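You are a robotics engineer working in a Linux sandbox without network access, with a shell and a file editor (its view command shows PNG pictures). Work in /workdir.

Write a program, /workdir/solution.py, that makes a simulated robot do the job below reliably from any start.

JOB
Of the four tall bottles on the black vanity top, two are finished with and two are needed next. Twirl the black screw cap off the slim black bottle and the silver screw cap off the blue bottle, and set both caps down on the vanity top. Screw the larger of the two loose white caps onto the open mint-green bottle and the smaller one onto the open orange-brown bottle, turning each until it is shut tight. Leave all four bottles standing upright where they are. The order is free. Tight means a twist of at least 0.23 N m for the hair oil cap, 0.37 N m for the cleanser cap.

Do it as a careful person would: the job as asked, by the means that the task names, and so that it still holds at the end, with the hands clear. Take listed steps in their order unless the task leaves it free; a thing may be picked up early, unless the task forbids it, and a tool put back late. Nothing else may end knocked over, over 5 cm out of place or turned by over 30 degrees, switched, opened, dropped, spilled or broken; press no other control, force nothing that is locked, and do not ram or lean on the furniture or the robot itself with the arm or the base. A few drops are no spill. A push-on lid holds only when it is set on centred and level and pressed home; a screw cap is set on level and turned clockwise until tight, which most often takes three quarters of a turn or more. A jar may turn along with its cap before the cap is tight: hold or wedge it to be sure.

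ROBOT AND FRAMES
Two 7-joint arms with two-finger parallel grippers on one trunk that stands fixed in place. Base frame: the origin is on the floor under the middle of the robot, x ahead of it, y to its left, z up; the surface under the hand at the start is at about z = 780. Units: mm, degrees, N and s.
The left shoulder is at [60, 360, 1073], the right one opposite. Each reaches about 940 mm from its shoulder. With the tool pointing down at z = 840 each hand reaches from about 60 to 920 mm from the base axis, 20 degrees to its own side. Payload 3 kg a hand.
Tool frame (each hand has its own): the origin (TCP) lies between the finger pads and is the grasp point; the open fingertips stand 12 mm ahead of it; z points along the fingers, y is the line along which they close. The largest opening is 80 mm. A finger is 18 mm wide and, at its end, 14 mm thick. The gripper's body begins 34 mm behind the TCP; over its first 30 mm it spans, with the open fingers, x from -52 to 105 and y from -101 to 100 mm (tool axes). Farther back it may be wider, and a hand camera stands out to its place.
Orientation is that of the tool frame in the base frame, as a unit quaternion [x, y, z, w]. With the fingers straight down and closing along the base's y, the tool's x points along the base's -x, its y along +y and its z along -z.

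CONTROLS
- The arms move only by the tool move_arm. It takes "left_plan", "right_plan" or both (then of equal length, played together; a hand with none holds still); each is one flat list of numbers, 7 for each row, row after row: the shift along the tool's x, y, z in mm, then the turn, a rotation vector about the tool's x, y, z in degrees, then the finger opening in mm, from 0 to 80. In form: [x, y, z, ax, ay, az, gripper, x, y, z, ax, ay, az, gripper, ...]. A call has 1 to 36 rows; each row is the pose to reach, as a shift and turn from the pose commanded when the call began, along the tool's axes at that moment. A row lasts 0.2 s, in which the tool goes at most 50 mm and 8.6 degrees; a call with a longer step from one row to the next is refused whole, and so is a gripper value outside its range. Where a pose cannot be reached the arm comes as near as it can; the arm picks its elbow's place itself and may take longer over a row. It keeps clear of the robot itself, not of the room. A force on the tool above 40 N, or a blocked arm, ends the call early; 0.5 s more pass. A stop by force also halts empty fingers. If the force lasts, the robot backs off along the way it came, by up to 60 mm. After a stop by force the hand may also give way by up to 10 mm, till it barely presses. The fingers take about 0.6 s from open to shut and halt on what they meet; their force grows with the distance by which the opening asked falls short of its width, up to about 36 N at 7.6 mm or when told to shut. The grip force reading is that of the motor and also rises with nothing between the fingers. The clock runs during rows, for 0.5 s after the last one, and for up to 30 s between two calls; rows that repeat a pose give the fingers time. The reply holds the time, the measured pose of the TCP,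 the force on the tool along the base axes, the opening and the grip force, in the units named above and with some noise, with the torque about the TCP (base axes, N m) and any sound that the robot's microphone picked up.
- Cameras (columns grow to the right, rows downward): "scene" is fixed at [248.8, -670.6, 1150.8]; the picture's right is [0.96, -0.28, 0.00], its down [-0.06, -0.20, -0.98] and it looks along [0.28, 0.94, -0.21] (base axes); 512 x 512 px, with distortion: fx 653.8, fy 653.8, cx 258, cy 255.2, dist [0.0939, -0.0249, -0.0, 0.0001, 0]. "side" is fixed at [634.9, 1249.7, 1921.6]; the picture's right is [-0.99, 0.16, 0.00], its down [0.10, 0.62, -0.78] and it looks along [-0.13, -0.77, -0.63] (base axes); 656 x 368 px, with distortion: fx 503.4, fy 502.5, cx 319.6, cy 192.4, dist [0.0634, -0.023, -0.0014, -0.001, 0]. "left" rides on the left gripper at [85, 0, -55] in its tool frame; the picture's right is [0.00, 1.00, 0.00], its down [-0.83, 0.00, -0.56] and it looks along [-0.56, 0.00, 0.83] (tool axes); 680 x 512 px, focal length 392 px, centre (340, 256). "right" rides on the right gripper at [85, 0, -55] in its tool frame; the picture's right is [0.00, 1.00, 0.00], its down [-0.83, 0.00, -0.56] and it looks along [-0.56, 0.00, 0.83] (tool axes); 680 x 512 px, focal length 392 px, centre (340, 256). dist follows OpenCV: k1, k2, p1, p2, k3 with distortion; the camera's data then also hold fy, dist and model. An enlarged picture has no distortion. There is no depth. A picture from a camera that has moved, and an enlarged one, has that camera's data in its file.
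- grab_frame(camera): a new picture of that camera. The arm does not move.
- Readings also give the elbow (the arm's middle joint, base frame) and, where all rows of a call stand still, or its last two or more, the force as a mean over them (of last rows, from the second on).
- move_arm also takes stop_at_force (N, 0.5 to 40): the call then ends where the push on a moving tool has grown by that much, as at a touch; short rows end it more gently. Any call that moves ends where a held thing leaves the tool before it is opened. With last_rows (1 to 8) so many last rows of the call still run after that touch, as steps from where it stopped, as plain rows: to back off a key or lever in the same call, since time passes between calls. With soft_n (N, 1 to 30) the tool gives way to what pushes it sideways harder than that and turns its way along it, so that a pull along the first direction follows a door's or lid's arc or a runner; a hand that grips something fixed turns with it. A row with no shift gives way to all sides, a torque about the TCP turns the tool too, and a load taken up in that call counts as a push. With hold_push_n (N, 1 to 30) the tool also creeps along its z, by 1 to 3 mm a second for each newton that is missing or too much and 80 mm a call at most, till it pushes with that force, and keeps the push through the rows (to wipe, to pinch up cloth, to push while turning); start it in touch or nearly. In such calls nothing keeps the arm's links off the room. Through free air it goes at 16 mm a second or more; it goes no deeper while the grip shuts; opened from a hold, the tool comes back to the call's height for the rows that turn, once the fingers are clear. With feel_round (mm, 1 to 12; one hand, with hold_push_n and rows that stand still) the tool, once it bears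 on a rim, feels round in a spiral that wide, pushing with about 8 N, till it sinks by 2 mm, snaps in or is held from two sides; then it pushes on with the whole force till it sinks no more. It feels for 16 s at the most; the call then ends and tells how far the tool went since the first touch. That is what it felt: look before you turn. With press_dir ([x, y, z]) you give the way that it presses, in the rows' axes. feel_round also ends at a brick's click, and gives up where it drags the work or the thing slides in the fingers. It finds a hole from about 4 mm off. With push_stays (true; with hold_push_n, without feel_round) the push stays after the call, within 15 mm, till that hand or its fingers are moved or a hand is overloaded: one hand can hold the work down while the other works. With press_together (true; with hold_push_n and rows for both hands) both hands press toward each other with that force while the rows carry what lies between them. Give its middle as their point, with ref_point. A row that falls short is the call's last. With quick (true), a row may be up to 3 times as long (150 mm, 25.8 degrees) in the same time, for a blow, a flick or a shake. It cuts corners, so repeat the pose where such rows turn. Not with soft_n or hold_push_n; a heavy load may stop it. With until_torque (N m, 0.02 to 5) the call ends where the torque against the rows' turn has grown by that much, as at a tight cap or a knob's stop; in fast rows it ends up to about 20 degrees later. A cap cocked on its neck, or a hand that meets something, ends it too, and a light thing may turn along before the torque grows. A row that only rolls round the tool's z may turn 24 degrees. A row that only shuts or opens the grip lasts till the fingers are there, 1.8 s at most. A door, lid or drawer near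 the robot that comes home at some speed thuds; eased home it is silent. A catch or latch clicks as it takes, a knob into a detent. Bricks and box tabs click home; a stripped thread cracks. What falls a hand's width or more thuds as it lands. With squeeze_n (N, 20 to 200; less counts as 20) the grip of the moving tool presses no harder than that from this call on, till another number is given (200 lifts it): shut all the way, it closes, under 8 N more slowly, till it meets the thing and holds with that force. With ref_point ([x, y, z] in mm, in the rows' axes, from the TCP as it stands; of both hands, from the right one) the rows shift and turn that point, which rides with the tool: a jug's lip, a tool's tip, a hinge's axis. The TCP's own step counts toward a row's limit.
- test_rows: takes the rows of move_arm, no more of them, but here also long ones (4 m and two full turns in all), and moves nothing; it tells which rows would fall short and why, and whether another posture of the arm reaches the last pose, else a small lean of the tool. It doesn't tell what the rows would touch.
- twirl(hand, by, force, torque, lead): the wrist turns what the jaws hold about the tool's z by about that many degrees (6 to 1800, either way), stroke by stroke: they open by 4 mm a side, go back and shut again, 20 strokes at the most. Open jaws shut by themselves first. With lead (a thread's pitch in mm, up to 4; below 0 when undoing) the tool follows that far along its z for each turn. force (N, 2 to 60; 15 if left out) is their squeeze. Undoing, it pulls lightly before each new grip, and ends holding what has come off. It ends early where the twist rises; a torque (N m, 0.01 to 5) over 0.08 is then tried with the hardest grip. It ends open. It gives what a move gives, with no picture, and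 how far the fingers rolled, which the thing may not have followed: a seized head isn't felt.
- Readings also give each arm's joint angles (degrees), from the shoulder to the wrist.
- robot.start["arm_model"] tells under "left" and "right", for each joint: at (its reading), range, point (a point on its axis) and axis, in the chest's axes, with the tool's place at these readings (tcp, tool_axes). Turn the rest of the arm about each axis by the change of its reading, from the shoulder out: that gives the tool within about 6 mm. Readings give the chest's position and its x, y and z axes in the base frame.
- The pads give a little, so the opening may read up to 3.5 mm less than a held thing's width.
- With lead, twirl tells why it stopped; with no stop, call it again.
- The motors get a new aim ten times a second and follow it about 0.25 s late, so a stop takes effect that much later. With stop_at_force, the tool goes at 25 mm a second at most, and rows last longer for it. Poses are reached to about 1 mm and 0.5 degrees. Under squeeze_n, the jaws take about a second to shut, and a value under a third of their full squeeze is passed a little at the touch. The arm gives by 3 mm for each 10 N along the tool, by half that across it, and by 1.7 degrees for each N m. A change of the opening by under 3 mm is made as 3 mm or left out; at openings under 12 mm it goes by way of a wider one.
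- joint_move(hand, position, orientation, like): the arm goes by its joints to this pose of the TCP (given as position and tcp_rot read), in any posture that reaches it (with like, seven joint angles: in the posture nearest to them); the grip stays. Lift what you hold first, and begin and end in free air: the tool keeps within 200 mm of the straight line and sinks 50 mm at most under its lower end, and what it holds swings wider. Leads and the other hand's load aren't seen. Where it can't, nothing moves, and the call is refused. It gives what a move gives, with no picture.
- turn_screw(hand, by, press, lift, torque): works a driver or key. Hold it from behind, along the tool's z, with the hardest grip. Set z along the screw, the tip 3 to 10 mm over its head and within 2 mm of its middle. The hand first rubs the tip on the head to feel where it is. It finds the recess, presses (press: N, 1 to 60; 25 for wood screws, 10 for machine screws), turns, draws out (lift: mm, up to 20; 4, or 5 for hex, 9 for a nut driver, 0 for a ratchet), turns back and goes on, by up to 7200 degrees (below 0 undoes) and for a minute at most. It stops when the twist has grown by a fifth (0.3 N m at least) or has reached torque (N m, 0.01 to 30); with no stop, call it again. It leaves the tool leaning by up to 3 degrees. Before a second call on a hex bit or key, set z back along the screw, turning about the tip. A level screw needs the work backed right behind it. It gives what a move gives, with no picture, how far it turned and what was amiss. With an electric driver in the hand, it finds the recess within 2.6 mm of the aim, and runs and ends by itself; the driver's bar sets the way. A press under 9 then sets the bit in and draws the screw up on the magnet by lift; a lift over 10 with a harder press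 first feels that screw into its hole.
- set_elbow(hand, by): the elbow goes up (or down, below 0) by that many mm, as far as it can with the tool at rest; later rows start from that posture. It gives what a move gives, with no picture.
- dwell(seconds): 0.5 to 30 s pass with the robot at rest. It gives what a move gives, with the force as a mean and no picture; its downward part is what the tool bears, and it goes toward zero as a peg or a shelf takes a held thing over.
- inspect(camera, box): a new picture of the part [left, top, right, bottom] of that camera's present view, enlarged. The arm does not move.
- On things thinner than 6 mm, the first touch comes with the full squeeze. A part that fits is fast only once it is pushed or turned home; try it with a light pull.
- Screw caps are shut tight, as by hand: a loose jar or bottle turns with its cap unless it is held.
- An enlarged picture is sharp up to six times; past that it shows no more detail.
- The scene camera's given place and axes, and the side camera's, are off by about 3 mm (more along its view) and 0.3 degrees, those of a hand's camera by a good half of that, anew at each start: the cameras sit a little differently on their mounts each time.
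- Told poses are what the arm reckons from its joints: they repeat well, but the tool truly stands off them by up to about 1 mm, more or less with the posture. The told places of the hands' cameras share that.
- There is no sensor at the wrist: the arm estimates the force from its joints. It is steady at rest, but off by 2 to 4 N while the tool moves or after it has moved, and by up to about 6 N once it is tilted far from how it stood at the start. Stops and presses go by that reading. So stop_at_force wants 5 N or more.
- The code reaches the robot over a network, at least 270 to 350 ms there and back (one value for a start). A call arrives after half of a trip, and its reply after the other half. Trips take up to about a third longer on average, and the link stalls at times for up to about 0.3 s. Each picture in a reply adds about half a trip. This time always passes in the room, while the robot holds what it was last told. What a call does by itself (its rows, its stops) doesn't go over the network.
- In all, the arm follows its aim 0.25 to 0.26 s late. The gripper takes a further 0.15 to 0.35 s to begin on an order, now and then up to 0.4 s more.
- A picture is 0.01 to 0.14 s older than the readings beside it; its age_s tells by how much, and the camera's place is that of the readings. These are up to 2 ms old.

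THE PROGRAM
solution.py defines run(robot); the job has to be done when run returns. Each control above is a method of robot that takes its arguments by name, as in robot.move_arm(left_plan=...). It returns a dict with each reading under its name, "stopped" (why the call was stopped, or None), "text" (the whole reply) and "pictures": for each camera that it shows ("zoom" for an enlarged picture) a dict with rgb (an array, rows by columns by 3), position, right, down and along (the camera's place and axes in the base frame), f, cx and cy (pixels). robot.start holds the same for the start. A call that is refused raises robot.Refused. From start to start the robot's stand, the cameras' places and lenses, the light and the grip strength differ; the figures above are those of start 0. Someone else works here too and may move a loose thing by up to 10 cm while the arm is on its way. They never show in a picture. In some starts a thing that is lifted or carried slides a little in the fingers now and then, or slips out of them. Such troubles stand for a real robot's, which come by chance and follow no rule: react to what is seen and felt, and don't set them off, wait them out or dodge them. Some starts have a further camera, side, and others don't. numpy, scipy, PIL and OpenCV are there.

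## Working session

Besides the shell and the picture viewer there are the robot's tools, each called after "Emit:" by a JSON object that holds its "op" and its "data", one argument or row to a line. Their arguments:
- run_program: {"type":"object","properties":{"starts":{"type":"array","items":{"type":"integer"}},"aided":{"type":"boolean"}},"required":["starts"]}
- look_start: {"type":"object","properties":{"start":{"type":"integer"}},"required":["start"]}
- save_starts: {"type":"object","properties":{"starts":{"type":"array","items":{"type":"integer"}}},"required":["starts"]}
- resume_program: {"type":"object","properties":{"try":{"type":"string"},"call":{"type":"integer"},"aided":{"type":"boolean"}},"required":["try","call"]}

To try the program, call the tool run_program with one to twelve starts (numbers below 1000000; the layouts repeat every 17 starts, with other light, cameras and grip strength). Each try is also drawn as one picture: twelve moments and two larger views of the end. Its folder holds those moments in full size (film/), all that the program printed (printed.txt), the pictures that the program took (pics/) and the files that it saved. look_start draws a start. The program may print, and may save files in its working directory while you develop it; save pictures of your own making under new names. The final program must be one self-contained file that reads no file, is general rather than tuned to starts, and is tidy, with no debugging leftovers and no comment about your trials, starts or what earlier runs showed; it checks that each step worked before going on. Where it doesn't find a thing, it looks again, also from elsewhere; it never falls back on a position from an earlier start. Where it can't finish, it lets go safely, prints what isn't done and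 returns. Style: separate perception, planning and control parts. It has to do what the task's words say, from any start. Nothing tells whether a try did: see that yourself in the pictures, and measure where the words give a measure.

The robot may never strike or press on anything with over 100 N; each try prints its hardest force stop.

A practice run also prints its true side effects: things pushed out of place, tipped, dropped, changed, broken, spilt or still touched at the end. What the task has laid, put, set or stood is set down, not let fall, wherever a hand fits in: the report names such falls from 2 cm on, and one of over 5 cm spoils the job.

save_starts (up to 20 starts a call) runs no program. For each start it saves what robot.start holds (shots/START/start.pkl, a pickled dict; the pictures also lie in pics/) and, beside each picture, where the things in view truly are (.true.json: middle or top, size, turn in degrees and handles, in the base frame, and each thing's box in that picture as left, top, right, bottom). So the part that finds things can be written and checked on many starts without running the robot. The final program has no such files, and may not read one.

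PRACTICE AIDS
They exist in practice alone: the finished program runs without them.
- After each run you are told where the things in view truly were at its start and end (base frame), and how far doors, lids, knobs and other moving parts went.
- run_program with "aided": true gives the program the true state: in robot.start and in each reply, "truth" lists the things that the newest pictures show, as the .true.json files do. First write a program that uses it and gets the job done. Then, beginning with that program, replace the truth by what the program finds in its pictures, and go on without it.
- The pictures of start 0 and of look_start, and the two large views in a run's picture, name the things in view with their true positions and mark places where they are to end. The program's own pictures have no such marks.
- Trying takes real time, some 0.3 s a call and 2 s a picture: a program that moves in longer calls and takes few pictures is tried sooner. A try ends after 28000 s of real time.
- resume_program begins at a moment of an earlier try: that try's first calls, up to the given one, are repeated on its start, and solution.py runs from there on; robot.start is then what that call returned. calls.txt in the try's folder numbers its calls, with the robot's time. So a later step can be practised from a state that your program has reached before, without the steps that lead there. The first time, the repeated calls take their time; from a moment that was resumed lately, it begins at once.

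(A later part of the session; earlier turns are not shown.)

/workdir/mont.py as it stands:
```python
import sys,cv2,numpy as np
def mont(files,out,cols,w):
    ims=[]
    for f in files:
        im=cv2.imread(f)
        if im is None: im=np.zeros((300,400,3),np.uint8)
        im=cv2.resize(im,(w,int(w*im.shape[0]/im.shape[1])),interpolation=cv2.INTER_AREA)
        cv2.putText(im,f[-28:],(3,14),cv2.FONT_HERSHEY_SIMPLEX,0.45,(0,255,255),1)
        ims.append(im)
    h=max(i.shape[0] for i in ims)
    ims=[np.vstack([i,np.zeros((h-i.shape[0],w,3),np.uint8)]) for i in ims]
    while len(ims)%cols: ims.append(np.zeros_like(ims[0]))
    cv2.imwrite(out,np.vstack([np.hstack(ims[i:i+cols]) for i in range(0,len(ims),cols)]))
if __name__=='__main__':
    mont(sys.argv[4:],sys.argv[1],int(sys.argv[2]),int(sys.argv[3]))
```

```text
truly, parts that move: trinket box lid turns from 0 (shut) to 95 (open) degrees: -0 at the start, -0 to -0 on the way, -0 at the end; claw clip jaw turns from 0 (shut) to 38 (open) degrees: -0 at the start, -0 to -0 on the way, -0 at the end; mirror dimmer key slides from 0 (shut) to 2 (open) mm: -0 at the start, -0 to -0 on the way, -0 at the end; mirror power key slides from 0 (shut) to 2 (open) mm: -0 at the start, -0 to -0 on the way, -0 at the end; mirror colour key slides from 0 (shut) to 2 (open) mm: -0 at the start, -0 to -0 on the way, -0 at the end; wide vanity drawer slides from 0 (shut) to 281 (open) mm: 24 at the start, 24 to 24 on the way, 24 at the end; end vanity drawer slides from 0 (shut) to 281 (open) mm: 0 at the start, 0 to 0 on the way, 0 at the end; lash case lid turns from 0 (shut) to 100 (open) degrees: -0 at the start, -0 to -0 on the way, -0 at the end
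The large white cap bore a twist of 0.74 N m.
The small white cap bore a twist of 0.36 N m.
Done: two bottles uncapped, two shut tight.

start 774090: the program ran to its end; ended at 530 s after 235 calls; force stops 0; side effects: none; picture: runs/040_start774090/film.png
truly, at the start (base frame, mm): styling gel bottle middle [610.0, 173.0, 861.0], turned -88.0 degrees; toner bottle middle [614.0, 43.0, 851.0], turned -88.0 degrees; cleanser bottle middle [617.0, -87.0, 863.0], turned -88.0 degrees; hair oil bottle middle [621.0, -217.0, 856.0], turned -88.0 degrees; styling gel cap middle [610.0, 173.0, 932.0], turned -88.0 degrees; toner cap middle [614.0, 43.0, 914.0], turned -88.0 degrees; glass plate middle [653.0, -26.0, 782.0], turned -86.0 degrees; cleanser cap middle [527.0, -91.0, 799.0], turned -88.0 degrees; cuticle oil cap middle [854.0, 249.0, 864.0], turned -88.0 degrees; serum cap middle [824.0, 350.0, 906.0], turned -88.0 degrees; trinket box lid middle [859.0, 372.0, 1029.0], turned to -0.0 degrees (shut 0.0, open 95.0); hair oil cap middle [531.0, -221.0, 793.0], turned -88.0 degrees; trinket box middle [859.0, 372.0, 996.0], turned -88.0 degrees; buffing brush middle [822.0, 383.0, 1224.0], turned -88.0 degrees; powder brush middle [847.0, 352.0, 1232.0], turned -88.0 degrees; wedge perfume bottle middle [856.0, 208.0, 822.0], turned -88.0 degrees
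truly, at the end (base frame, mm): styling gel bottle middle [609.0, 173.0, 861.0], turned -88.0 degrees; toner bottle middle [614.0, 43.0, 851.0], turned -88.0 degrees; cleanser bottle middle [618.0, -88.0, 863.0], turned -89.0 degrees; hair oil bottle middle [621.0, -217.0, 856.0], turned -88.0 degrees; hair oil cap middle [621.0, -217.0, 924.0], turned 146.0 degrees; cleanser cap middle [618.0, -88.0, 937.0], turned 161.0 degrees; liner brush middle [821.0, 420.0, 1223.0], turned -88.0 degrees; brow pencil cap middle [848.0, 414.0, 1063.0], turned -88.0 degrees; brush holder middle [858.0, 386.0, 1183.0], turned -88.0 degrees; trinket box lid middle [859.0, 372.0, 1029.0], turned to -0.0 degrees (shut 0.0, open 95.0); styling gel cap middle [522.0, 170.0, 797.0], turned -119.0 degrees; lip gloss cap middle [866.0, 423.0, 1069.0], turned -88.0 degrees; eye pencil middle [828.0, 495.0, 1026.0], turned -88.0 degrees; trinket box middle [859.0, 372.0, 996.0], turned -88.0 degrees; black perfume bottle middle [812.0, 550.0, 1177.0], turned -88.0 degrees; eye pencil cap middle [827.0, 531.0, 1073.0], turned -88.0 degrees
truly, parts that move: trinket box lid turns from 0 (shut) to 95 (open) degrees: -0 at the start, -0 to -0 on the way, -0 at the end; claw clip jaw turns from 0 (shut) to 38 (open) degrees: -0 at the start, -0 to -0 on the way, -0 at the end; mirror dimmer key slides from 0 (shut) to 2 (open) mm: -0 at the start, -0 to -0 on the way, -0 at the end; mirror power key slides from 0 (shut) to 2 (open) mm: -0 at the start, -0 to -0 on the way, -0 at the end; mirror colour key slides from 0 (shut) to 2 (open) mm: -0 at the start, -0 to -0 on the way, -0 at the end; wide vanity drawer slides from 0 (shut) to 281 (open) mm: 24 at the start, 24 to 24 on the way, 24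 at the end; contour palette lid turns from 0 (shut) to 130 (open) degrees: -0 at the start, -0 to -0 on the way, -0 at the end; end vanity drawer slides from 0 (shut) to 281 (open) mm: 0 at the start, 0 to 0 on the way, 0 at the end
The large white cap bore a twist of 0.52 N m.
The small white cap bore a twist of 0.37 N m.
Done: two bottles uncapped, two shut tight.

start 660347: the program ran to its end; ended at 588 s after 276 calls; force stops 0; side effects: none; picture: runs/040_start660347/film.png
truly, at the start (base frame, mm): styling gel bottle middle [647.0, 172.0, 861.0], turned -94.0 degrees; toner bottle middle [639.0, 42.0, 851.0], turned -94.0 degrees; cleanser bottle middle [631.0, -87.0, 863.0], turned -94.0 degrees; hair oil bottle middle [623.0, -217.0, 856.0], turned -94.0 degrees; styling gel cap middle [647.0, 172.0, 932.0], turned -94.0 degrees; hair oil cap middle [533.0, -213.0, 793.0], turned -94.0 degrees; toner cap middle [639.0, 42.0, 914.0], turned -94.0 degrees; buffing brush middle [878.0, 361.0, 1224.0], turned -94.0 degrees; dahlia hair clip middle [443.0, -505.0, 796.0], turned -137.0 degrees; cleanser cap middle [541.0, -83.0, 799.0], turned -94.0 degrees; brush holder middle [914.0, 362.0, 1183.0], turned -94.0 degrees; potted succulent middle [806.0, -413.0, 880.0], turned -94.0 degrees; trinket box middle [913.0, 348.0, 996.0], turned -94.0 degrees; serum cap middle [877.0, 328.0, 906.0], turned -94.0 degrees; lily hair clip middle [782.0, -603.0, 1095.0], turned -137.0 degrees; dahlia hair clip middle [723.0, -652.0, 1074.0], turned -137.0 degrees
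truly, at the end (base frame, mm): styling gel bottle middle [647.0, 173.0, 861.0], turned -94.0 degrees; toner bottle middle [638.0, 42.0, 851.0], turned -93.0 degrees; cleanser bottle middle [630.0, -86.0, 863.0], turned -94.0 degrees; hair oil bottle middle [623.0, -217.0, 856.0], turned -94.0 degrees; hair oil cap middle [623.0, -217.0, 924.0], turned 152.0 degrees; cleanser cap middle [630.0, -86.0, 937.0], turned 157.0 degrees; styling gel cap middle [560.0, 180.0, 797.0], turned -134.0 degrees; buffing brush middle [878.0, 361.0, 1224.0], turned -94.0 degrees; rose hair clip middle [815.0, -566.0, 1163.0], turned -137.0 degrees; lily hair clip middle [782.0, -603.0, 1095.0], turned -137.0 degrees; potted succulent middle [806.0, -413.0, 880.0], turned -94.0 degrees; dahlia hair clip middle [443.0, -505.0, 796.0], turned -137.0 degrees; dahlia hair clip middle [723.0, -652.0, 1074.0], turned -137.0 degrees; mini claw clip middle [765.0, -624.0, 1177.0], turned -137.0 degrees; lily hair clip middle [808.0, -582.0, 1042.0], turned -137.0 degrees; mini claw clip middle [820.0, -574.0, 1088.0], turned -137.0 degrees
truly, parts that move: end vanity drawer slides from 0 (shut) to 281 (open) mm: 0 at the start, 0 to 0 on the way, 0 at the end; claw clip jaw turns from 0 (shut) to 38 (open) degrees: -0 at the start, -0 to -0 on the way, -0 at the end; mirror power key slides from 0 (shut) to 2 (open) mm: -0 at the start, -0 to -0 on the way, -0 at the end; mirror dimmer key slides from 0 (shut) to 2 (open) mm: -0 at the start, -0 to -0 on the way, -0 at the end; mirror colour key slides from 0 (shut) to 2 (open) mm: -0 at the start, -0 to -0 on the way, -0 at the end; wide vanity drawer slides from 0 (shut) to 281 (open) mm: 24 at the start, 24 to 24 on the way, 24 at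 the end; contour palette lid turns from 0 (shut) to 130 (open) degrees: -0 at the start, -0 to -0 on the way, -0 at the end; claw clip jaw turns from 0 (shut) to 38 (open) degrees: -0 at the start, -0 to -0 on the way, -0 at the end
The large white cap bore a twist of 0.54 N m.
The small white cap bore a twist of 0.34 N m.
Done: two bottles uncapped, two shut tight.

start 643559: the program ran to its end; ended at 509 s after 222 calls; force stops 0; side effects: none; picture: runs/040_start643559/film.png
truly, at the start (base frame, mm): styling gel bottle middle [624.0, 184.0, 861.0], turned -86.0 degrees; toner bottle middle [633.0, 54.0, 851.0], turned -86.0 degrees; cleanser bottle middle [641.0, -75.0, 863.0], turned -86.0 degrees; hair oil bottle middle [650.0, -205.0, 856.0], turned -86.0 degrees; styling gel cap middle [624.0, 184.0, 932.0], turned -86.0 degrees; toner cap middle [633.0, 54.0, 914.0], turned -86.0 degrees; hair oil cap middle [560.0, -212.0, 793.0], turned -86.0 degrees; cleanser cap middle [552.0, -82.0, 799.0], turned -86.0 degrees; buffing brush middle [829.0, 401.0, 1224.0], turned -86.0 degrees; powder brush middle [856.0, 372.0, 1232.0], turned -86.0 degrees; liner brush middle [827.0, 439.0, 1223.0], turned -86.0 degrees; brush holder middle [865.0, 406.0, 1183.0], turned -86.0 degrees; eyeshadow brush middle [851.0, 443.0, 1238.0], turned -86.0 degrees; blush brush middle [878.0, 394.0, 1228.0], turned -86.0 degrees; brow pencil cap middle [855.0, 434.0, 1063.0], turned -86.0 degrees; trinket box lid middle [866.0, 392.0, 1029.0], turned to -0.0 degrees (shut 0.0, open 95.0)
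truly, at the end (base frame, mm): styling gel bottle middle [624.0, 184.0, 861.0], turned -86.0 degrees; toner bottle middle [632.0, 54.0, 851.0], turned -86.0 degrees; cleanser bottle middle [642.0, -75.0, 863.0], turned -87.0 degrees; hair oil bottle middle [650.0, -205.0, 856.0], turned -86.0 degrees; hair oil cap middle [650.0, -205.0, 924.0], turned 174.0 degrees; cleanser cap middle [642.0, -75.0, 937.0], turned 153.0 degrees; buffing brush middle [829.0, 401.0, 1224.0], turned -86.0 degrees; liner brush middle [827.0, 439.0, 1223.0], turned -86.0 degrees; styling gel cap middle [535.0, 179.0, 797.0], turned -118.0 degrees; brow pencil cap middle [855.0, 434.0, 1063.0], turned -86.0 degrees; brush holder middle [865.0, 406.0, 1183.0], turned -86.0 degrees; powder brush middle [856.0, 372.0, 1232.0], turned -86.0 degrees; trinket box lid middle [866.0, 392.0, 1029.0], turned to -0.0 degrees (shut 0.0, open 95.0); eyeshadow brush middle [851.0, 443.0, 1238.0], turned -86.0 degrees; lip gloss cap middle [872.0, 443.0, 1069.0], turned -86.0 degrees; eye pencil middle [831.0, 513.0, 1026.0], turned -86.0 degrees
truly, parts that move: trinket box lid turns from 0 (shut) to 95 (open) degrees: -0 at the start, -0 to -0 on the way, -0 at the end; claw clip jaw turns from 0 (shut) to 38 (open) degrees: -0 at the start, -0 to -0 on the way, -0 at the end; mirror dimmer key slides from 0 (shut) to 2 (open) mm: -0 at the start, -0 to -0 on the way, -0 at the end; mirror power key slides from 0 (shut) to 2 (open) mm: -0 at the start, -0 to -0 on the way, -0 at the end; mirror colour key slides from 0 (shut) to 2 (open) mm: -0 at the start, -0 to -0 on the way, -0 at the end; wide vanity drawer slides from 0 (shut) to 281 (open) mm: 24 at the start, 24 to 24 on the way, 24 at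 the end; contour palette lid turns from 0 (shut) to 130 (open) degrees: -0 at the start, -0 to -0 on the way, -0 at the end; end vanity drawer slides from 0 (shut) to 281 (open) mm: 0 at the start, 0 to 0 on the way, 0 at the end
The large white cap bore a twist of 0.57 N m.
The small white cap bore a twist of 0.39 N m.
Done: two bottles uncapped, two shut tight.

start 901922: the program ran to its end; ended at 523 s after 222 calls; force stops 0; side effects: none; picture: runs/040_start901922/film.png
truly, at the start (base frame, mm): styling gel bottle middle [587.0, 209.0, 861.0], turned -85.0 degrees; toner bottle middle [599.0, 79.0, 851.0], turned -85.0 degrees; cleanser bottle middle [610.0, -50.0, 863.0], turned -85.0 degrees; hair oil bottle middle [621.0, -180.0, 856.0], turned -85.0 degrees; styling gel cap middle [587.0, 209.0, 932.0], turned -85.0 degrees; toner cap middle [599.0, 79.0, 914.0], turned -85.0 degrees; hair oil cap middle [532.0, -189.0, 793.0], turned -85.0 degrees; cleanser cap middle [520.0, -59.0, 799.0], turned -85.0 degrees; powder brush middle [814.0, 401.0, 1232.0], turned -85.0 degrees; buffing brush middle [787.0, 430.0, 1224.0], turned -85.0 degrees; potted succulent middle [831.0, -346.0, 880.0], turned -85.0 degrees; liner brush middle [784.0, 468.0, 1223.0], turned -85.0 degrees; brush holder middle [823.0, 436.0, 1183.0], turned -85.0 degrees; blush brush middle [836.0, 424.0, 1228.0], turned -85.0 degrees; cherry lip oil cap middle [861.0, -200.0, 848.0], turned -85.0 degrees; trinket box lid middle [824.0, 422.0, 1029.0], turned to -0.0 degrees (shut 0.0, open 95.0)
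truly, at the end (base frame, mm): styling gel bottle middle [587.0, 209.0, 861.0], turned -85.0 degrees; toner bottle middle [599.0, 80.0, 851.0], turned -85.0 degrees; cleanser bottle middle [610.0, -50.0, 863.0], turned -85.0 degrees; hair oil bottle middle [621.0, -180.0, 856.0], turned -85.0 degrees; hair oil cap middle [621.0, -180.0, 924.0], turned 161.0 degrees; buffing brush middle [787.0, 430.0, 1224.0], turned -85.0 degrees; liner brush middle [784.0, 468.0, 1223.0], turned -85.0 degrees; brush holder middle [823.0, 436.0, 1183.0], turned -85.0 degrees; powder brush middle [814.0, 401.0, 1232.0], turned -85.0 degrees; brow pencil cap middle [812.0, 464.0, 1063.0], turned -85.0 degrees; trinket box lid middle [824.0, 422.0, 1029.0], turned to -0.0 degrees (shut 0.0, open 95.0); cleanser cap middle [610.0, -50.0, 937.0], turned 163.0 degrees; eyeshadow brush middle [808.0, 473.0, 1238.0], turned -85.0 degrees; blush brush middle [836.0, 424.0, 1228.0], turned -85.0 degrees; lip gloss cap middle [829.0, 473.0, 1069.0], turned -85.0 degrees; trinket box middle [824.0, 422.0, 996.0], turned -85.0 degrees
truly, parts that move: trinket box lid turns from 0 (shut) to 95 (open) degrees: -0 at the start, -0 to -0 on the way, -0 at the end; mirror dimmer key slides from 0 (shut) to 2 (open) mm: -0 at the start, -0 to -0 on the way, -0 at the end; mirror power key slides from 0 (shut) to 2 (open) mm: -0 at the start, -0 to -0 on the way, -0 at the end; mirror colour key slides from 0 (shut) to 2 (open) mm: -0 at the start, -0 to -0 on the way, -0 at the end; wide vanity drawer slides from 0 (shut) to 281 (open) mm: 24 at the start, 24 to 24 on the way, 24 at the end; contour palette lid turns from 0 (shut) to 130 (open) degrees: -0 at the start, -0 to -0 on the way, -0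 at the end; end vanity drawer slides from 0 (shut) to 281 (open) mm: 0 at the start, 0 to 0 on the way, 0 at the end; blush palette lid turns from 0 (shut) to 130 (open) degrees: -0 at the start, -0 to -0 on the way, -0 at the end
The large white cap bore a twist of 0.61 N m.
The small white cap bore a twist of 0.48 N m.
Done: two bottles uncapped, two shut tight.

start 740028: the program ran to its end; ended at 582 s after 254 calls; force stops 0; side effects: none; picture: runs/040_start740028/film.png
truly, at the start (base frame, mm): styling gel bottle middle [625.0, 113.0, 861.0], turned -95.0 degrees; toner bottle middle [615.0, -17.0, 851.0], turned -95.0 degrees; cleanser bottle middle [604.0, -146.0, 863.0], turned -95.0 degrees; hair oil bottle middle [594.0, -276.0, 856.0], turned -95.0 degrees; hair oil cap middle [504.0, -270.0, 793.0], turned -95.0 degrees; potted succulent middle [774.0, -475.0, 880.0], turned -95.0 degrees; rose hair clip middle [780.0, -628.0, 1163.0], turned -138.0 degrees; lily hair clip middle [747.0, -664.0, 1095.0], turned -138.0 degrees; lily hair clip middle [773.0, -644.0, 1042.0], turned -138.0 degrees; mini claw clip middle [786.0, -636.0, 1088.0], turned -138.0 degrees; mini claw clip middle [820.0, -604.0, 1118.0], turned -138.0 degrees; claw clip jaw middle [814.0, -604.0, 1020.0], turned to -0.0 degrees (shut 0.0, open 38.0); cleanser cap middle [515.0, -140.0, 799.0], turned -95.0 degrees; lily hair clip middle [862.0, -559.0, 1105.0], turned -138.0 degrees; mini claw clip middle [730.0, -685.0, 1177.0], turned -138.0 degrees; dahlia hair clip middle [410.0, -560.0, 796.0], turned -138.0 degrees
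truly, at the end (base frame, mm): styling gel bottle middle [625.0, 113.0, 861.0], turned -94.0 degrees; toner bottle middle [614.0, -16.0, 851.0], turned -95.0 degrees; cleanser bottle middle [605.0, -147.0, 863.0], turned -96.0 degrees; hair oil bottle middle [594.0, -276.0, 856.0], turned -95.0 degrees; hair oil cap middle [594.0, -276.0, 924.0], turned 146.0 degrees; cleanser cap middle [605.0, -147.0, 937.0], turned 153.0 degrees; liner brush middle [862.0, 335.0, 1223.0], turned -95.0 degrees; buffing brush middle [859.0, 298.0, 1224.0], turned -95.0 degrees; brow pencil cap middle [889.0, 327.0, 1063.0], turned -95.0 degrees; black perfume bottle middle [867.0, 466.0, 1177.0], turned -95.0 degrees; brush holder middle [896.0, 298.0, 1183.0], turned -95.0 degrees; eye pencil middle [877.0, 409.0, 1026.0], turned -95.0 degrees; eyeshadow brush middle [886.0, 337.0, 1238.0], turned -95.0 degrees; potted succulent middle [774.0, -475.0, 880.0], turned -95.0 degrees; eye pencil cap middle [880.0, 445.0, 1073.0], turned -95.0 degrees; styling gel cap middle [538.0, 119.0, 797.0], turned -134.0 degrees
truly, parts that move: claw clip jaw turns from 0 (shut) to 38 (open) degrees: -0 at the start, -0 to -0 on the way, -0 at the end; mirror power key slides from 0 (shut) to 2 (open) mm: -0 at the start, -0 to -0 on the way, -0 at the end; mirror dimmer key slides from 0 (shut) to 2 (open) mm: -0 at the start, -0 to -0 on the way, -0 at the end; mirror colour key slides from 0 (shut) to 2 (open) mm: -0 at the start, -0 to -0 on the way, -0 at the end; wide vanity drawer slides from 0 (shut) to 281 (open) mm: 24 at the start, 24 to 24 on the way, 24 at the end; end vanity drawer slides from 0 (shut) to 281 (open) mm: 0 at the start, 0 to 0 on the way, 0 at the end; contour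 palette lid turns from 0 (shut) to 130 (open) degrees: -0 at the start, -0 to -0 on the way, -0 at the end; blush palette lid turns from 0 (shut) to 130 (open) degrees: -0 at the start, -0 to -0 on the way, -0 at the end
The large white cap bore a twist of 0.45 N m.
The small white cap bore a twist of 0.39 N m.
Done: two bottles uncapped, two shut tight.
```

```bash
cd /workdir && python3 mont.py v/endl.png 4 480 $(for d in runs/040_*; do ls $d/pics/*left.png | tail -1; done) && python3 mont.py v/endr.png 4 480 $(for d in runs/040_*; do ls $d/pics/*right.png | tail -1; done); ls runs/040_start701528 runs/040_start701528/film
```

```text
runs/040_start701528:
calls.txt
film
film.png
pics
printed.txt
solution.py

runs/040_start701528/film:
00_0s.png
01_28s.png
02_49s.png
03_73s.png
04_92s.png
05_144s.png
06_171s.png
07_217s.png
08_283s.png
09_352s.png
10_421s.png
11_540s.png
```

View /workdir/v/endl.png

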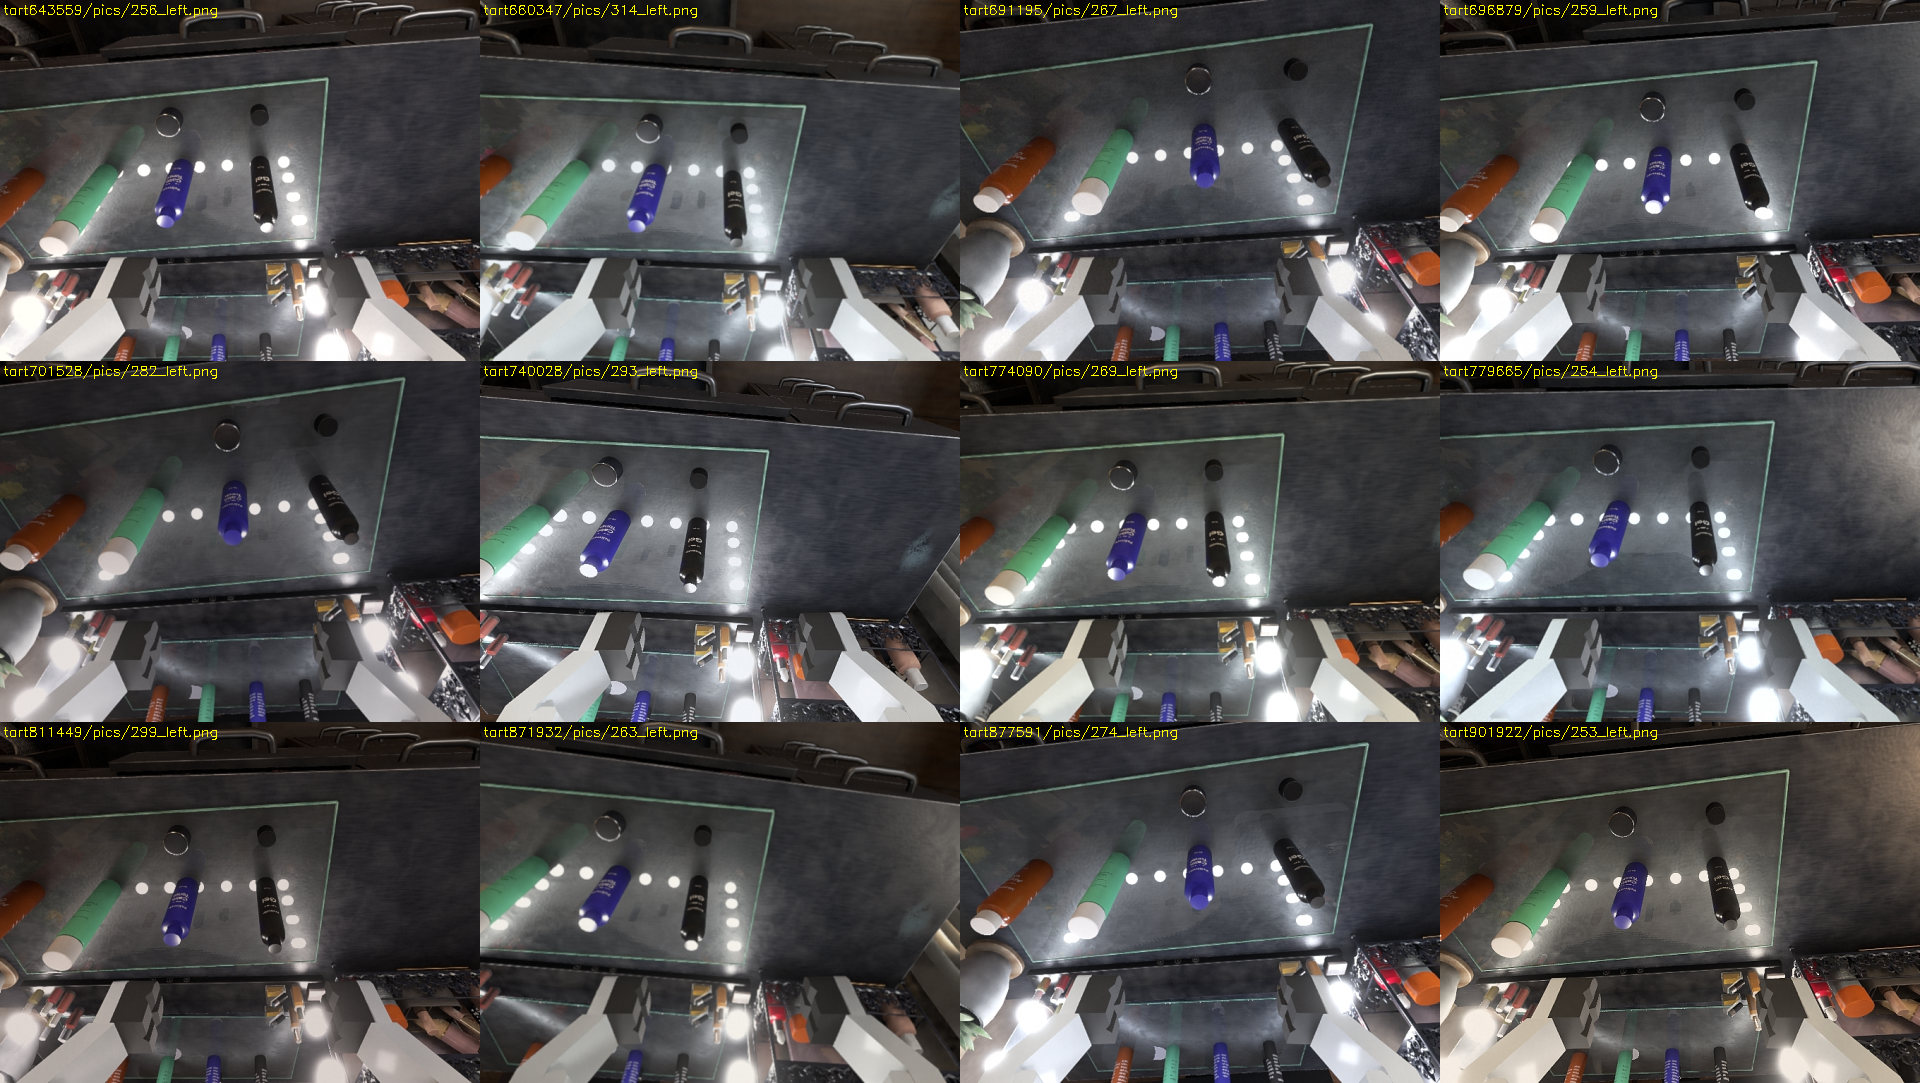

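View /workdir/v/endr.png

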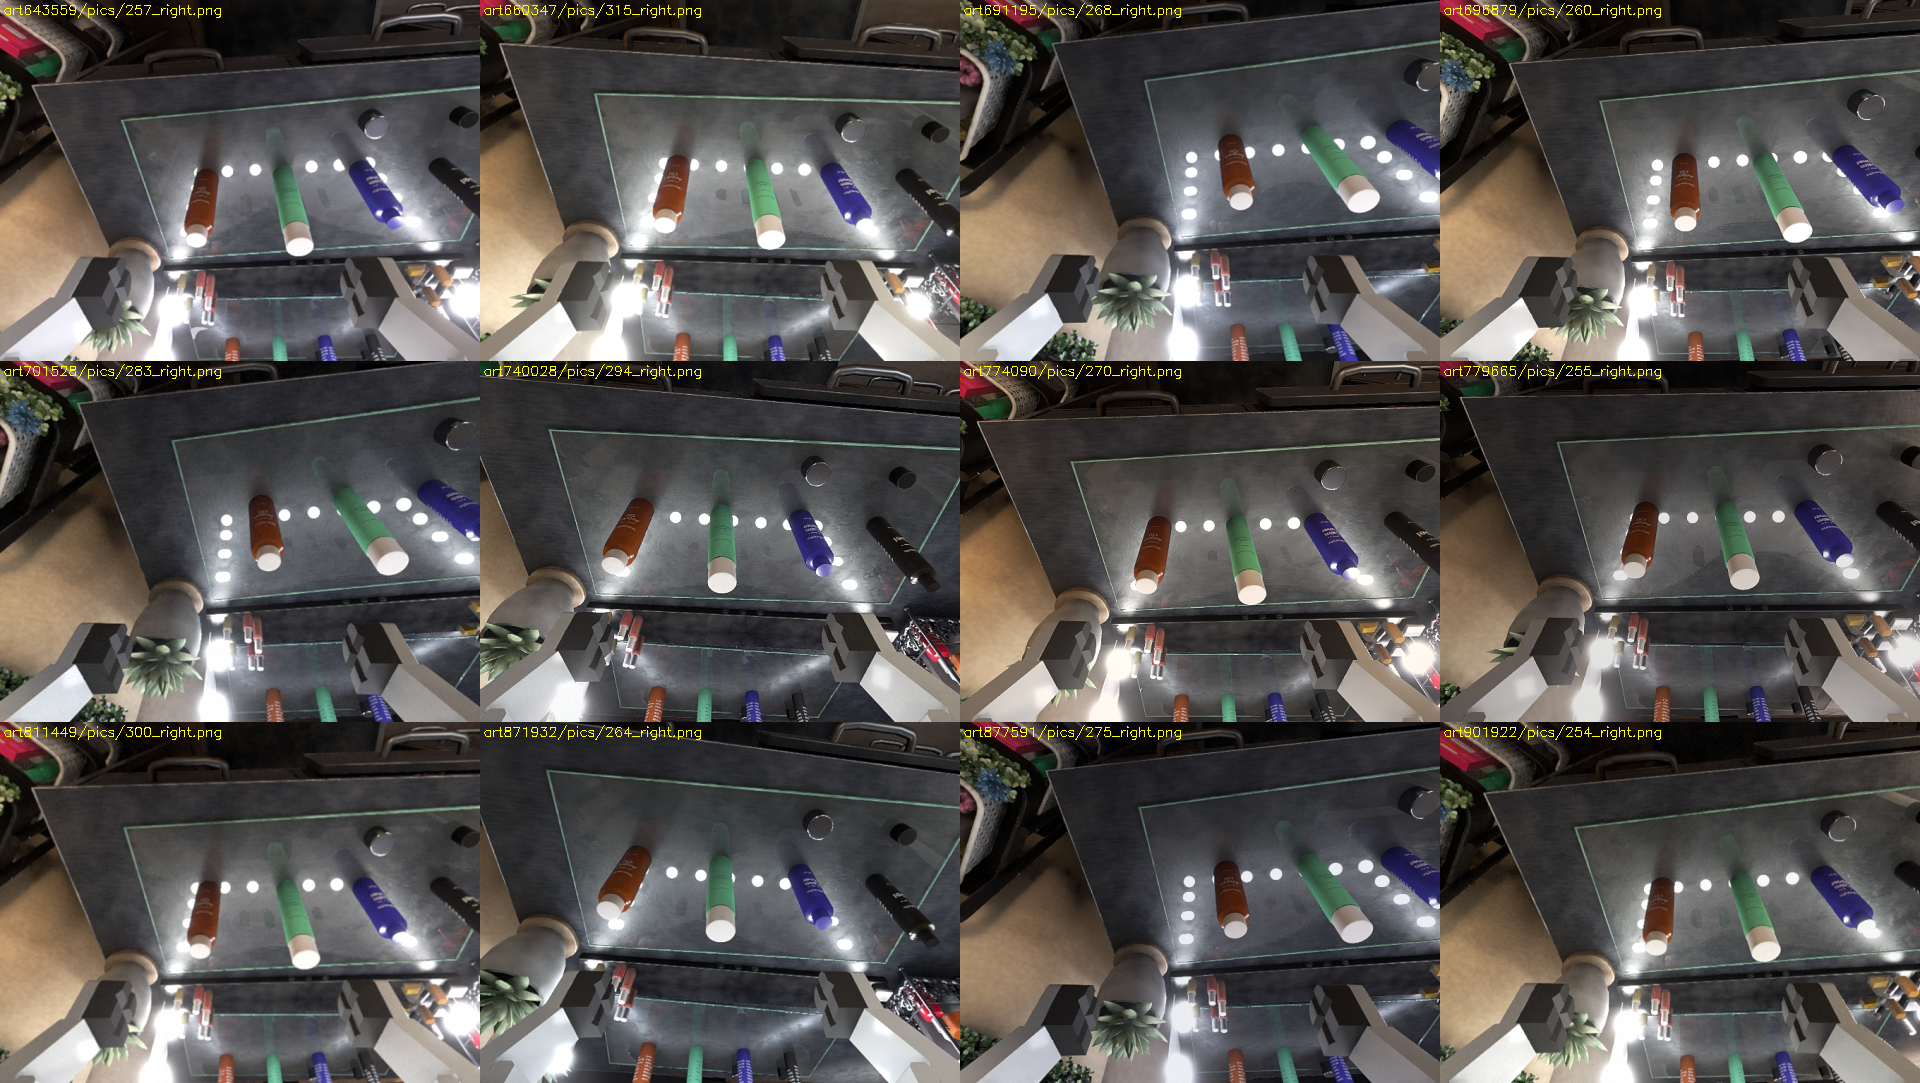

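Emit:
{"op": "run_program", "data": {
  "starts": [892462,856627,709175,720674,701785,635037,640093,706475,983382,907006,838795,926630]
}}

```text
start 892462: the program ran to its end; ended at 642 s after 301 calls; force stops 0; side effects: none; picture: runs/041_start892462/film.png
truly, at the start (base frame, mm): styling gel bottle middle [590.0, 227.0, 861.0], turned -88.0 degrees; toner bottle middle [595.0, 97.0, 851.0], turned -88.0 degrees; cleanser bottle middle [599.0, -33.0, 863.0], turned -88.0 degrees; hair oil bottle middle [603.0, -163.0, 856.0], turned -88.0 degrees; styling gel cap middle [590.0, 227.0, 932.0], turned -88.0 degrees; toner cap middle [595.0, 97.0, 914.0], turned -88.0 degrees; serum cap middle [804.0, 404.0, 906.0], turned -88.0 degrees; trinket box lid middle [839.0, 427.0, 1029.0], turned to -0.0 degrees (shut 0.0, open 95.0); rose hair clip middle [828.0, -492.0, 1163.0], turned -131.0 degrees; cuticle oil cap middle [834.0, 303.0, 864.0], turned -88.0 degrees; trinket box middle [839.0, 427.0, 996.0], turned -88.0 degrees; glass plate middle [634.0, 28.0, 782.0], turned -86.0 degrees; lily hair clip middle [799.0, -531.0, 1095.0], turned -131.0 degrees; mini claw clip middle [865.0, -463.0, 1118.0], turned -131.0 degrees; mini claw clip middle [823.0, -514.0, 1241.0], turned -131.0 degrees; mini claw clip middle [834.0, -499.0, 1088.0], turned -131.0 degrees
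truly, at the end (base frame, mm): styling gel bottle middle [590.0, 226.0, 861.0], turned -88.0 degrees; toner bottle middle [598.0, 96.0, 851.0], turned -87.0 degrees; cleanser bottle middle [599.0, -34.0, 863.0], turned -90.0 degrees; hair oil bottle middle [603.0, -162.0, 856.0], turned -88.0 degrees; hair oil cap middle [603.0, -162.0, 924.0], turned 161.0 degrees; styling gel cap middle [500.0, 223.0, 797.0], turned -127.0 degrees; lily hair clip middle [799.0, -531.0, 1095.0], turned -131.0 degrees; trinket box lid middle [839.0, 427.0, 1029.0], turned to -0.0 degrees (shut 0.0, open 95.0); rose hair clip middle [828.0, -492.0, 1163.0], turned -131.0 degrees; dahlia hair clip middle [745.0, -586.0, 1074.0], turned -131.0 degrees; cleanser cap middle [599.0, -34.0, 937.0], turned 163.0 degrees; mini claw clip middle [784.0, -554.0, 1177.0], turned -131.0 degrees; lily hair clip middle [725.0, -615.0, 1193.0], turned -131.0 degrees; trinket box middle [839.0, 427.0, 996.0], turned -88.0 degrees; lily hair clip middle [823.0, -508.0, 1042.0], turned -131.0 degrees; mini claw clip middle [834.0, -499.0, 1088.0], turned -131.0 degrees
truly, parts that move: trinket box lid turns from 0 (shut) to 95 (open) degrees: -0 at the start, -0 to -0 on the way, -0 at the end; claw clip jaw turns from 0 (shut) to 38 (open) degrees: -0 at the start, -0 to -0 on the way, -0 at the end; mirror power key slides from 0 (shut) to 2 (open) mm: -0 at the start, -0 to -0 on the way, -0 at the end; mirror dimmer key slides from 0 (shut) to 2 (open) mm: -0 at the start, -0 to -0 on the way, -0 at the end; mirror colour key slides from 0 (shut) to 2 (open) mm: -0 at the start, -0 to -0 on the way, -0 at the end; wide vanity drawer slides from 0 (shut) to 281 (open) mm: 24 at the start, 24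 to 24 on the way, 24 at the end; end vanity drawer slides from 0 (shut) to 281 (open) mm: 0 at the start, 0 to 0 on the way, 0 at the end; contour palette lid turns from 0 (shut) to 130 (open) degrees: -0 at the start, -0 to -0 on the way, -0 at the end
The large white cap bore a twist of 0.49 N m.
The small white cap bore a twist of 0.37 N m.
Done: two bottles uncapped, two shut tight.

start 856627: the program ran to its end; ended at 498 s after 222 calls; force stops 0; side effects: none; picture: runs/041_start856627/film.png
truly, at the start (base frame, mm): styling gel bottle middle [586.0, 263.0, 861.0], turned -85.0 degrees; toner bottle middle [598.0, 134.0, 851.0], turned -85.0 degrees; cleanser bottle middle [610.0, 4.0, 863.0], turned -85.0 degrees; hair oil bottle middle [622.0, -125.0, 856.0], turned -85.0 degrees; styling gel cap middle [586.0, 263.0, 932.0], turned -85.0 degrees; toner cap middle [598.0, 134.0, 914.0], turned -85.0 degrees; trinket box lid middle [821.0, 479.0, 1029.0], turned to -0.0 degrees (shut 0.0, open 95.0); serum cap middle [789.0, 454.0, 906.0], turned -85.0 degrees; trinket box middle [821.0, 479.0, 996.0], turned -85.0 degrees; brow pencil cap middle [808.0, 520.0, 1063.0], turned -85.0 degrees; cuticle oil cap middle [824.0, 355.0, 864.0], turned -85.0 degrees; brush holder middle [820.0, 492.0, 1183.0], turned -85.0 degrees; lip gloss cap middle [826.0, 529.0, 1069.0], turned -85.0 degrees; hair oil cap middle [533.0, -134.0, 793.0], turned -85.0 degrees; serum bottle middle [789.0, 454.0, 857.0], turned -85.0 degrees; cuticle oil bottle middle [824.0, 355.0, 834.0], turned -85.0 degrees
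truly, at the end (base frame, mm): styling gel bottle middle [586.0, 263.0, 861.0], turned -85.0 degrees; toner bottle middle [598.0, 134.0, 851.0], turned -84.0 degrees; cleanser bottle middle [608.0, 4.0, 863.0], turned -85.0 degrees; hair oil bottle middle [623.0, -126.0, 856.0], turned -85.0 degrees; hair oil cap middle [623.0, -126.0, 924.0], turned 161.0 degrees; styling gel cap middle [497.0, 254.0, 797.0], turned -115.0 degrees; dahlia hair clip middle [790.0, -539.0, 1074.0], turned -128.0 degrees; brush holder middle [820.0, 492.0, 1183.0], turned -85.0 degrees; dahlia hair clip middle [490.0, -437.0, 796.0], turned -128.0 degrees; trinket box lid middle [821.0, 479.0, 1029.0], turned to -0.0 degrees (shut 0.0, open 95.0); lily hair clip middle [771.0, -569.0, 1193.0], turned -128.0 degrees; brow pencil cap middle [808.0, 520.0, 1063.0], turned -85.0 degrees; lily hair clip middle [840.0, -481.0, 1095.0], turned -128.0 degrees; claw clip jaw middle [750.0, -601.0, 1139.0], turned to -0.0 degrees (shut 0.0, open 38.0); rose hair clip middle [867.0, -440.0, 1163.0], turned -128.0 degrees; mini claw clip middle [827.0, -505.0, 1177.0], turned -128.0 degrees
truly, parts that move: trinket box lid turns from 0 (shut) to 95 (open) degrees: -0 at the start, -0 to -0 on the way, -0 at the end; mirror power key slides from 0 (shut) to 2 (open) mm: -0 at the start, -0 to -0 on the way, -0 at the end; mirror dimmer key slides from 0 (shut) to 2 (open) mm: -0 at the start, -0 to -0 on the way, -0 at the end; mirror colour key slides from 0 (shut) to 2 (open) mm: -0 at the start, -0 to -0 on the way, -0 at the end; wide vanity drawer slides from 0 (shut) to 281 (open) mm: 24 at the start, 24 to 24 on the way, 24 at the end; contour palette lid turns from 0 (shut) to 130 (open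) degrees: -0 at the start, -0 to -0 on the way, -0 at the end; end vanity drawer slides from 0 (shut) to 281 (open) mm: 0 at the start, 0 to 0 on the way, 0 at the end; blush palette lid turns from 0 (shut) to 130 (open) degrees: -0 at the start, -0 to -0 on the way, -0 at the end
The large white cap bore a twist of 0.53 N m.
The small white cap bore a twist of 0.40 N m.
Done: two bottles uncapped, two shut tight.

start 709175: the program ran to its end; ended at 520 s after 229 calls; force stops 0; side effects: none; picture: runs/041_start709175/film.png
truly, at the start (base frame, mm): styling gel bottle middle [596.0, 167.0, 861.0], turned -96.0 degrees; toner bottle middle [583.0, 38.0, 851.0], turned -96.0 degrees; cleanser bottle middle [569.0, -92.0, 863.0], turned -96.0 degrees; hair oil bottle middle [556.0, -221.0, 856.0], turned -96.0 degrees; styling gel cap middle [596.0, 167.0, 932.0], turned -96.0 degrees; toner cap middle [583.0, 38.0, 914.0], turned -96.0 degrees; rose hair clip middle [733.0, -578.0, 1163.0], turned -139.0 degrees; rose hair clip middle [766.0, -547.0, 1259.0], turned -139.0 degrees; lily hair clip middle [699.0, -613.0, 1095.0], turned -139.0 degrees; mini claw clip middle [774.0, -555.0, 1118.0], turned -139.0 degrees; trinket box lid middle [870.0, 331.0, 1029.0], turned to -0.0 degrees (shut 0.0, open 95.0); mini claw clip middle [739.0, -585.0, 1088.0], turned -139.0 degrees; mini claw clip middle [682.0, -633.0, 1177.0], turned -139.0 degrees; lily hair clip middle [816.0, -511.0, 1105.0], turned -139.0 degrees; lily hair clip middle [726.0, -593.0, 1042.0], turned -139.0 degrees; trinket box middle [870.0, 331.0, 996.0], turned -96.0 degrees
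truly, at the end (base frame, mm): styling gel bottle middle [596.0, 166.0, 861.0], turned -96.0 degrees; toner bottle middle [583.0, 38.0, 851.0], turned -96.0 degrees; cleanser bottle middle [569.0, -92.0, 863.0], turned -96.0 degrees; hair oil bottle middle [556.0, -221.0, 856.0], turned -96.0 degrees; hair oil cap middle [556.0, -221.0, 924.0], turned 148.0 degrees; cleanser cap middle [569.0, -92.0, 937.0], turned 154.0 degrees; rose hair clip middle [733.0, -578.0, 1163.0], turned -139.0 degrees; potted succulent middle [731.0, -425.0, 880.0], turned -96.0 degrees; lily hair clip middle [699.0, -613.0, 1095.0], turned -139.0 degrees; mini claw clip middle [774.0, -555.0, 1118.0], turned -139.0 degrees; mini claw clip middle [739.0, -585.0, 1088.0], turned -139.0 degrees; lily hair clip middle [726.0, -593.0, 1042.0], turned -139.0 degrees; lily hair clip middle [816.0, -511.0, 1105.0], turned -139.0 degrees; rose hair clip middle [766.0, -547.0, 1259.0], turned -139.0 degrees; mini claw clip middle [775.0, -556.0, 1050.0], turned -139.0 degrees; claw clip jaw middle [768.0, -555.0, 1020.0], turned to -0.0 degrees (shut 0.0, open 38.0)
truly, parts that move: trinket box lid turns from 0 (shut) to 95 (open) degrees: -0 at the start, -0 to -0 on the way, -0 at the end; claw clip jaw turns from 0 (shut) to 38 (open) degrees: -0 at the start, -0 to -0 on the way, -0 at the end; mirror power key slides from 0 (shut) to 2 (open) mm: -0 at the start, -0 to -0 on the way, -0 at the end; mirror dimmer key slides from 0 (shut) to 2 (open) mm: -0 at the start, -0 to -0 on the way, -0 at the end; mirror colour key slides from 0 (shut) to 2 (open) mm: -0 at the start, -0 to -0 on the way, -0 at the end; wide vanity drawer slides from 0 (shut) to 281 (open) mm: 24 at the start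, 24 to 24 on the way, 24 at the end; contour palette lid turns from 0 (shut) to 130 (open) degrees: -0 at the start, -0 to -0 on the way, -0 at the end; end vanity drawer slides from 0 (shut) to 281 (open) mm: 0 at the start, 0 to 0 on the way, 0 at the end
The large white cap bore a twist of 0.52 N m.
The small white cap bore a twist of 0.46 N m.
Done: two bottles uncapped, two shut tight.

start 720674: the program ran to its end; ended at 567 s after 247 calls; force stops 0; side effects: none; picture: runs/041_start720674/film.png
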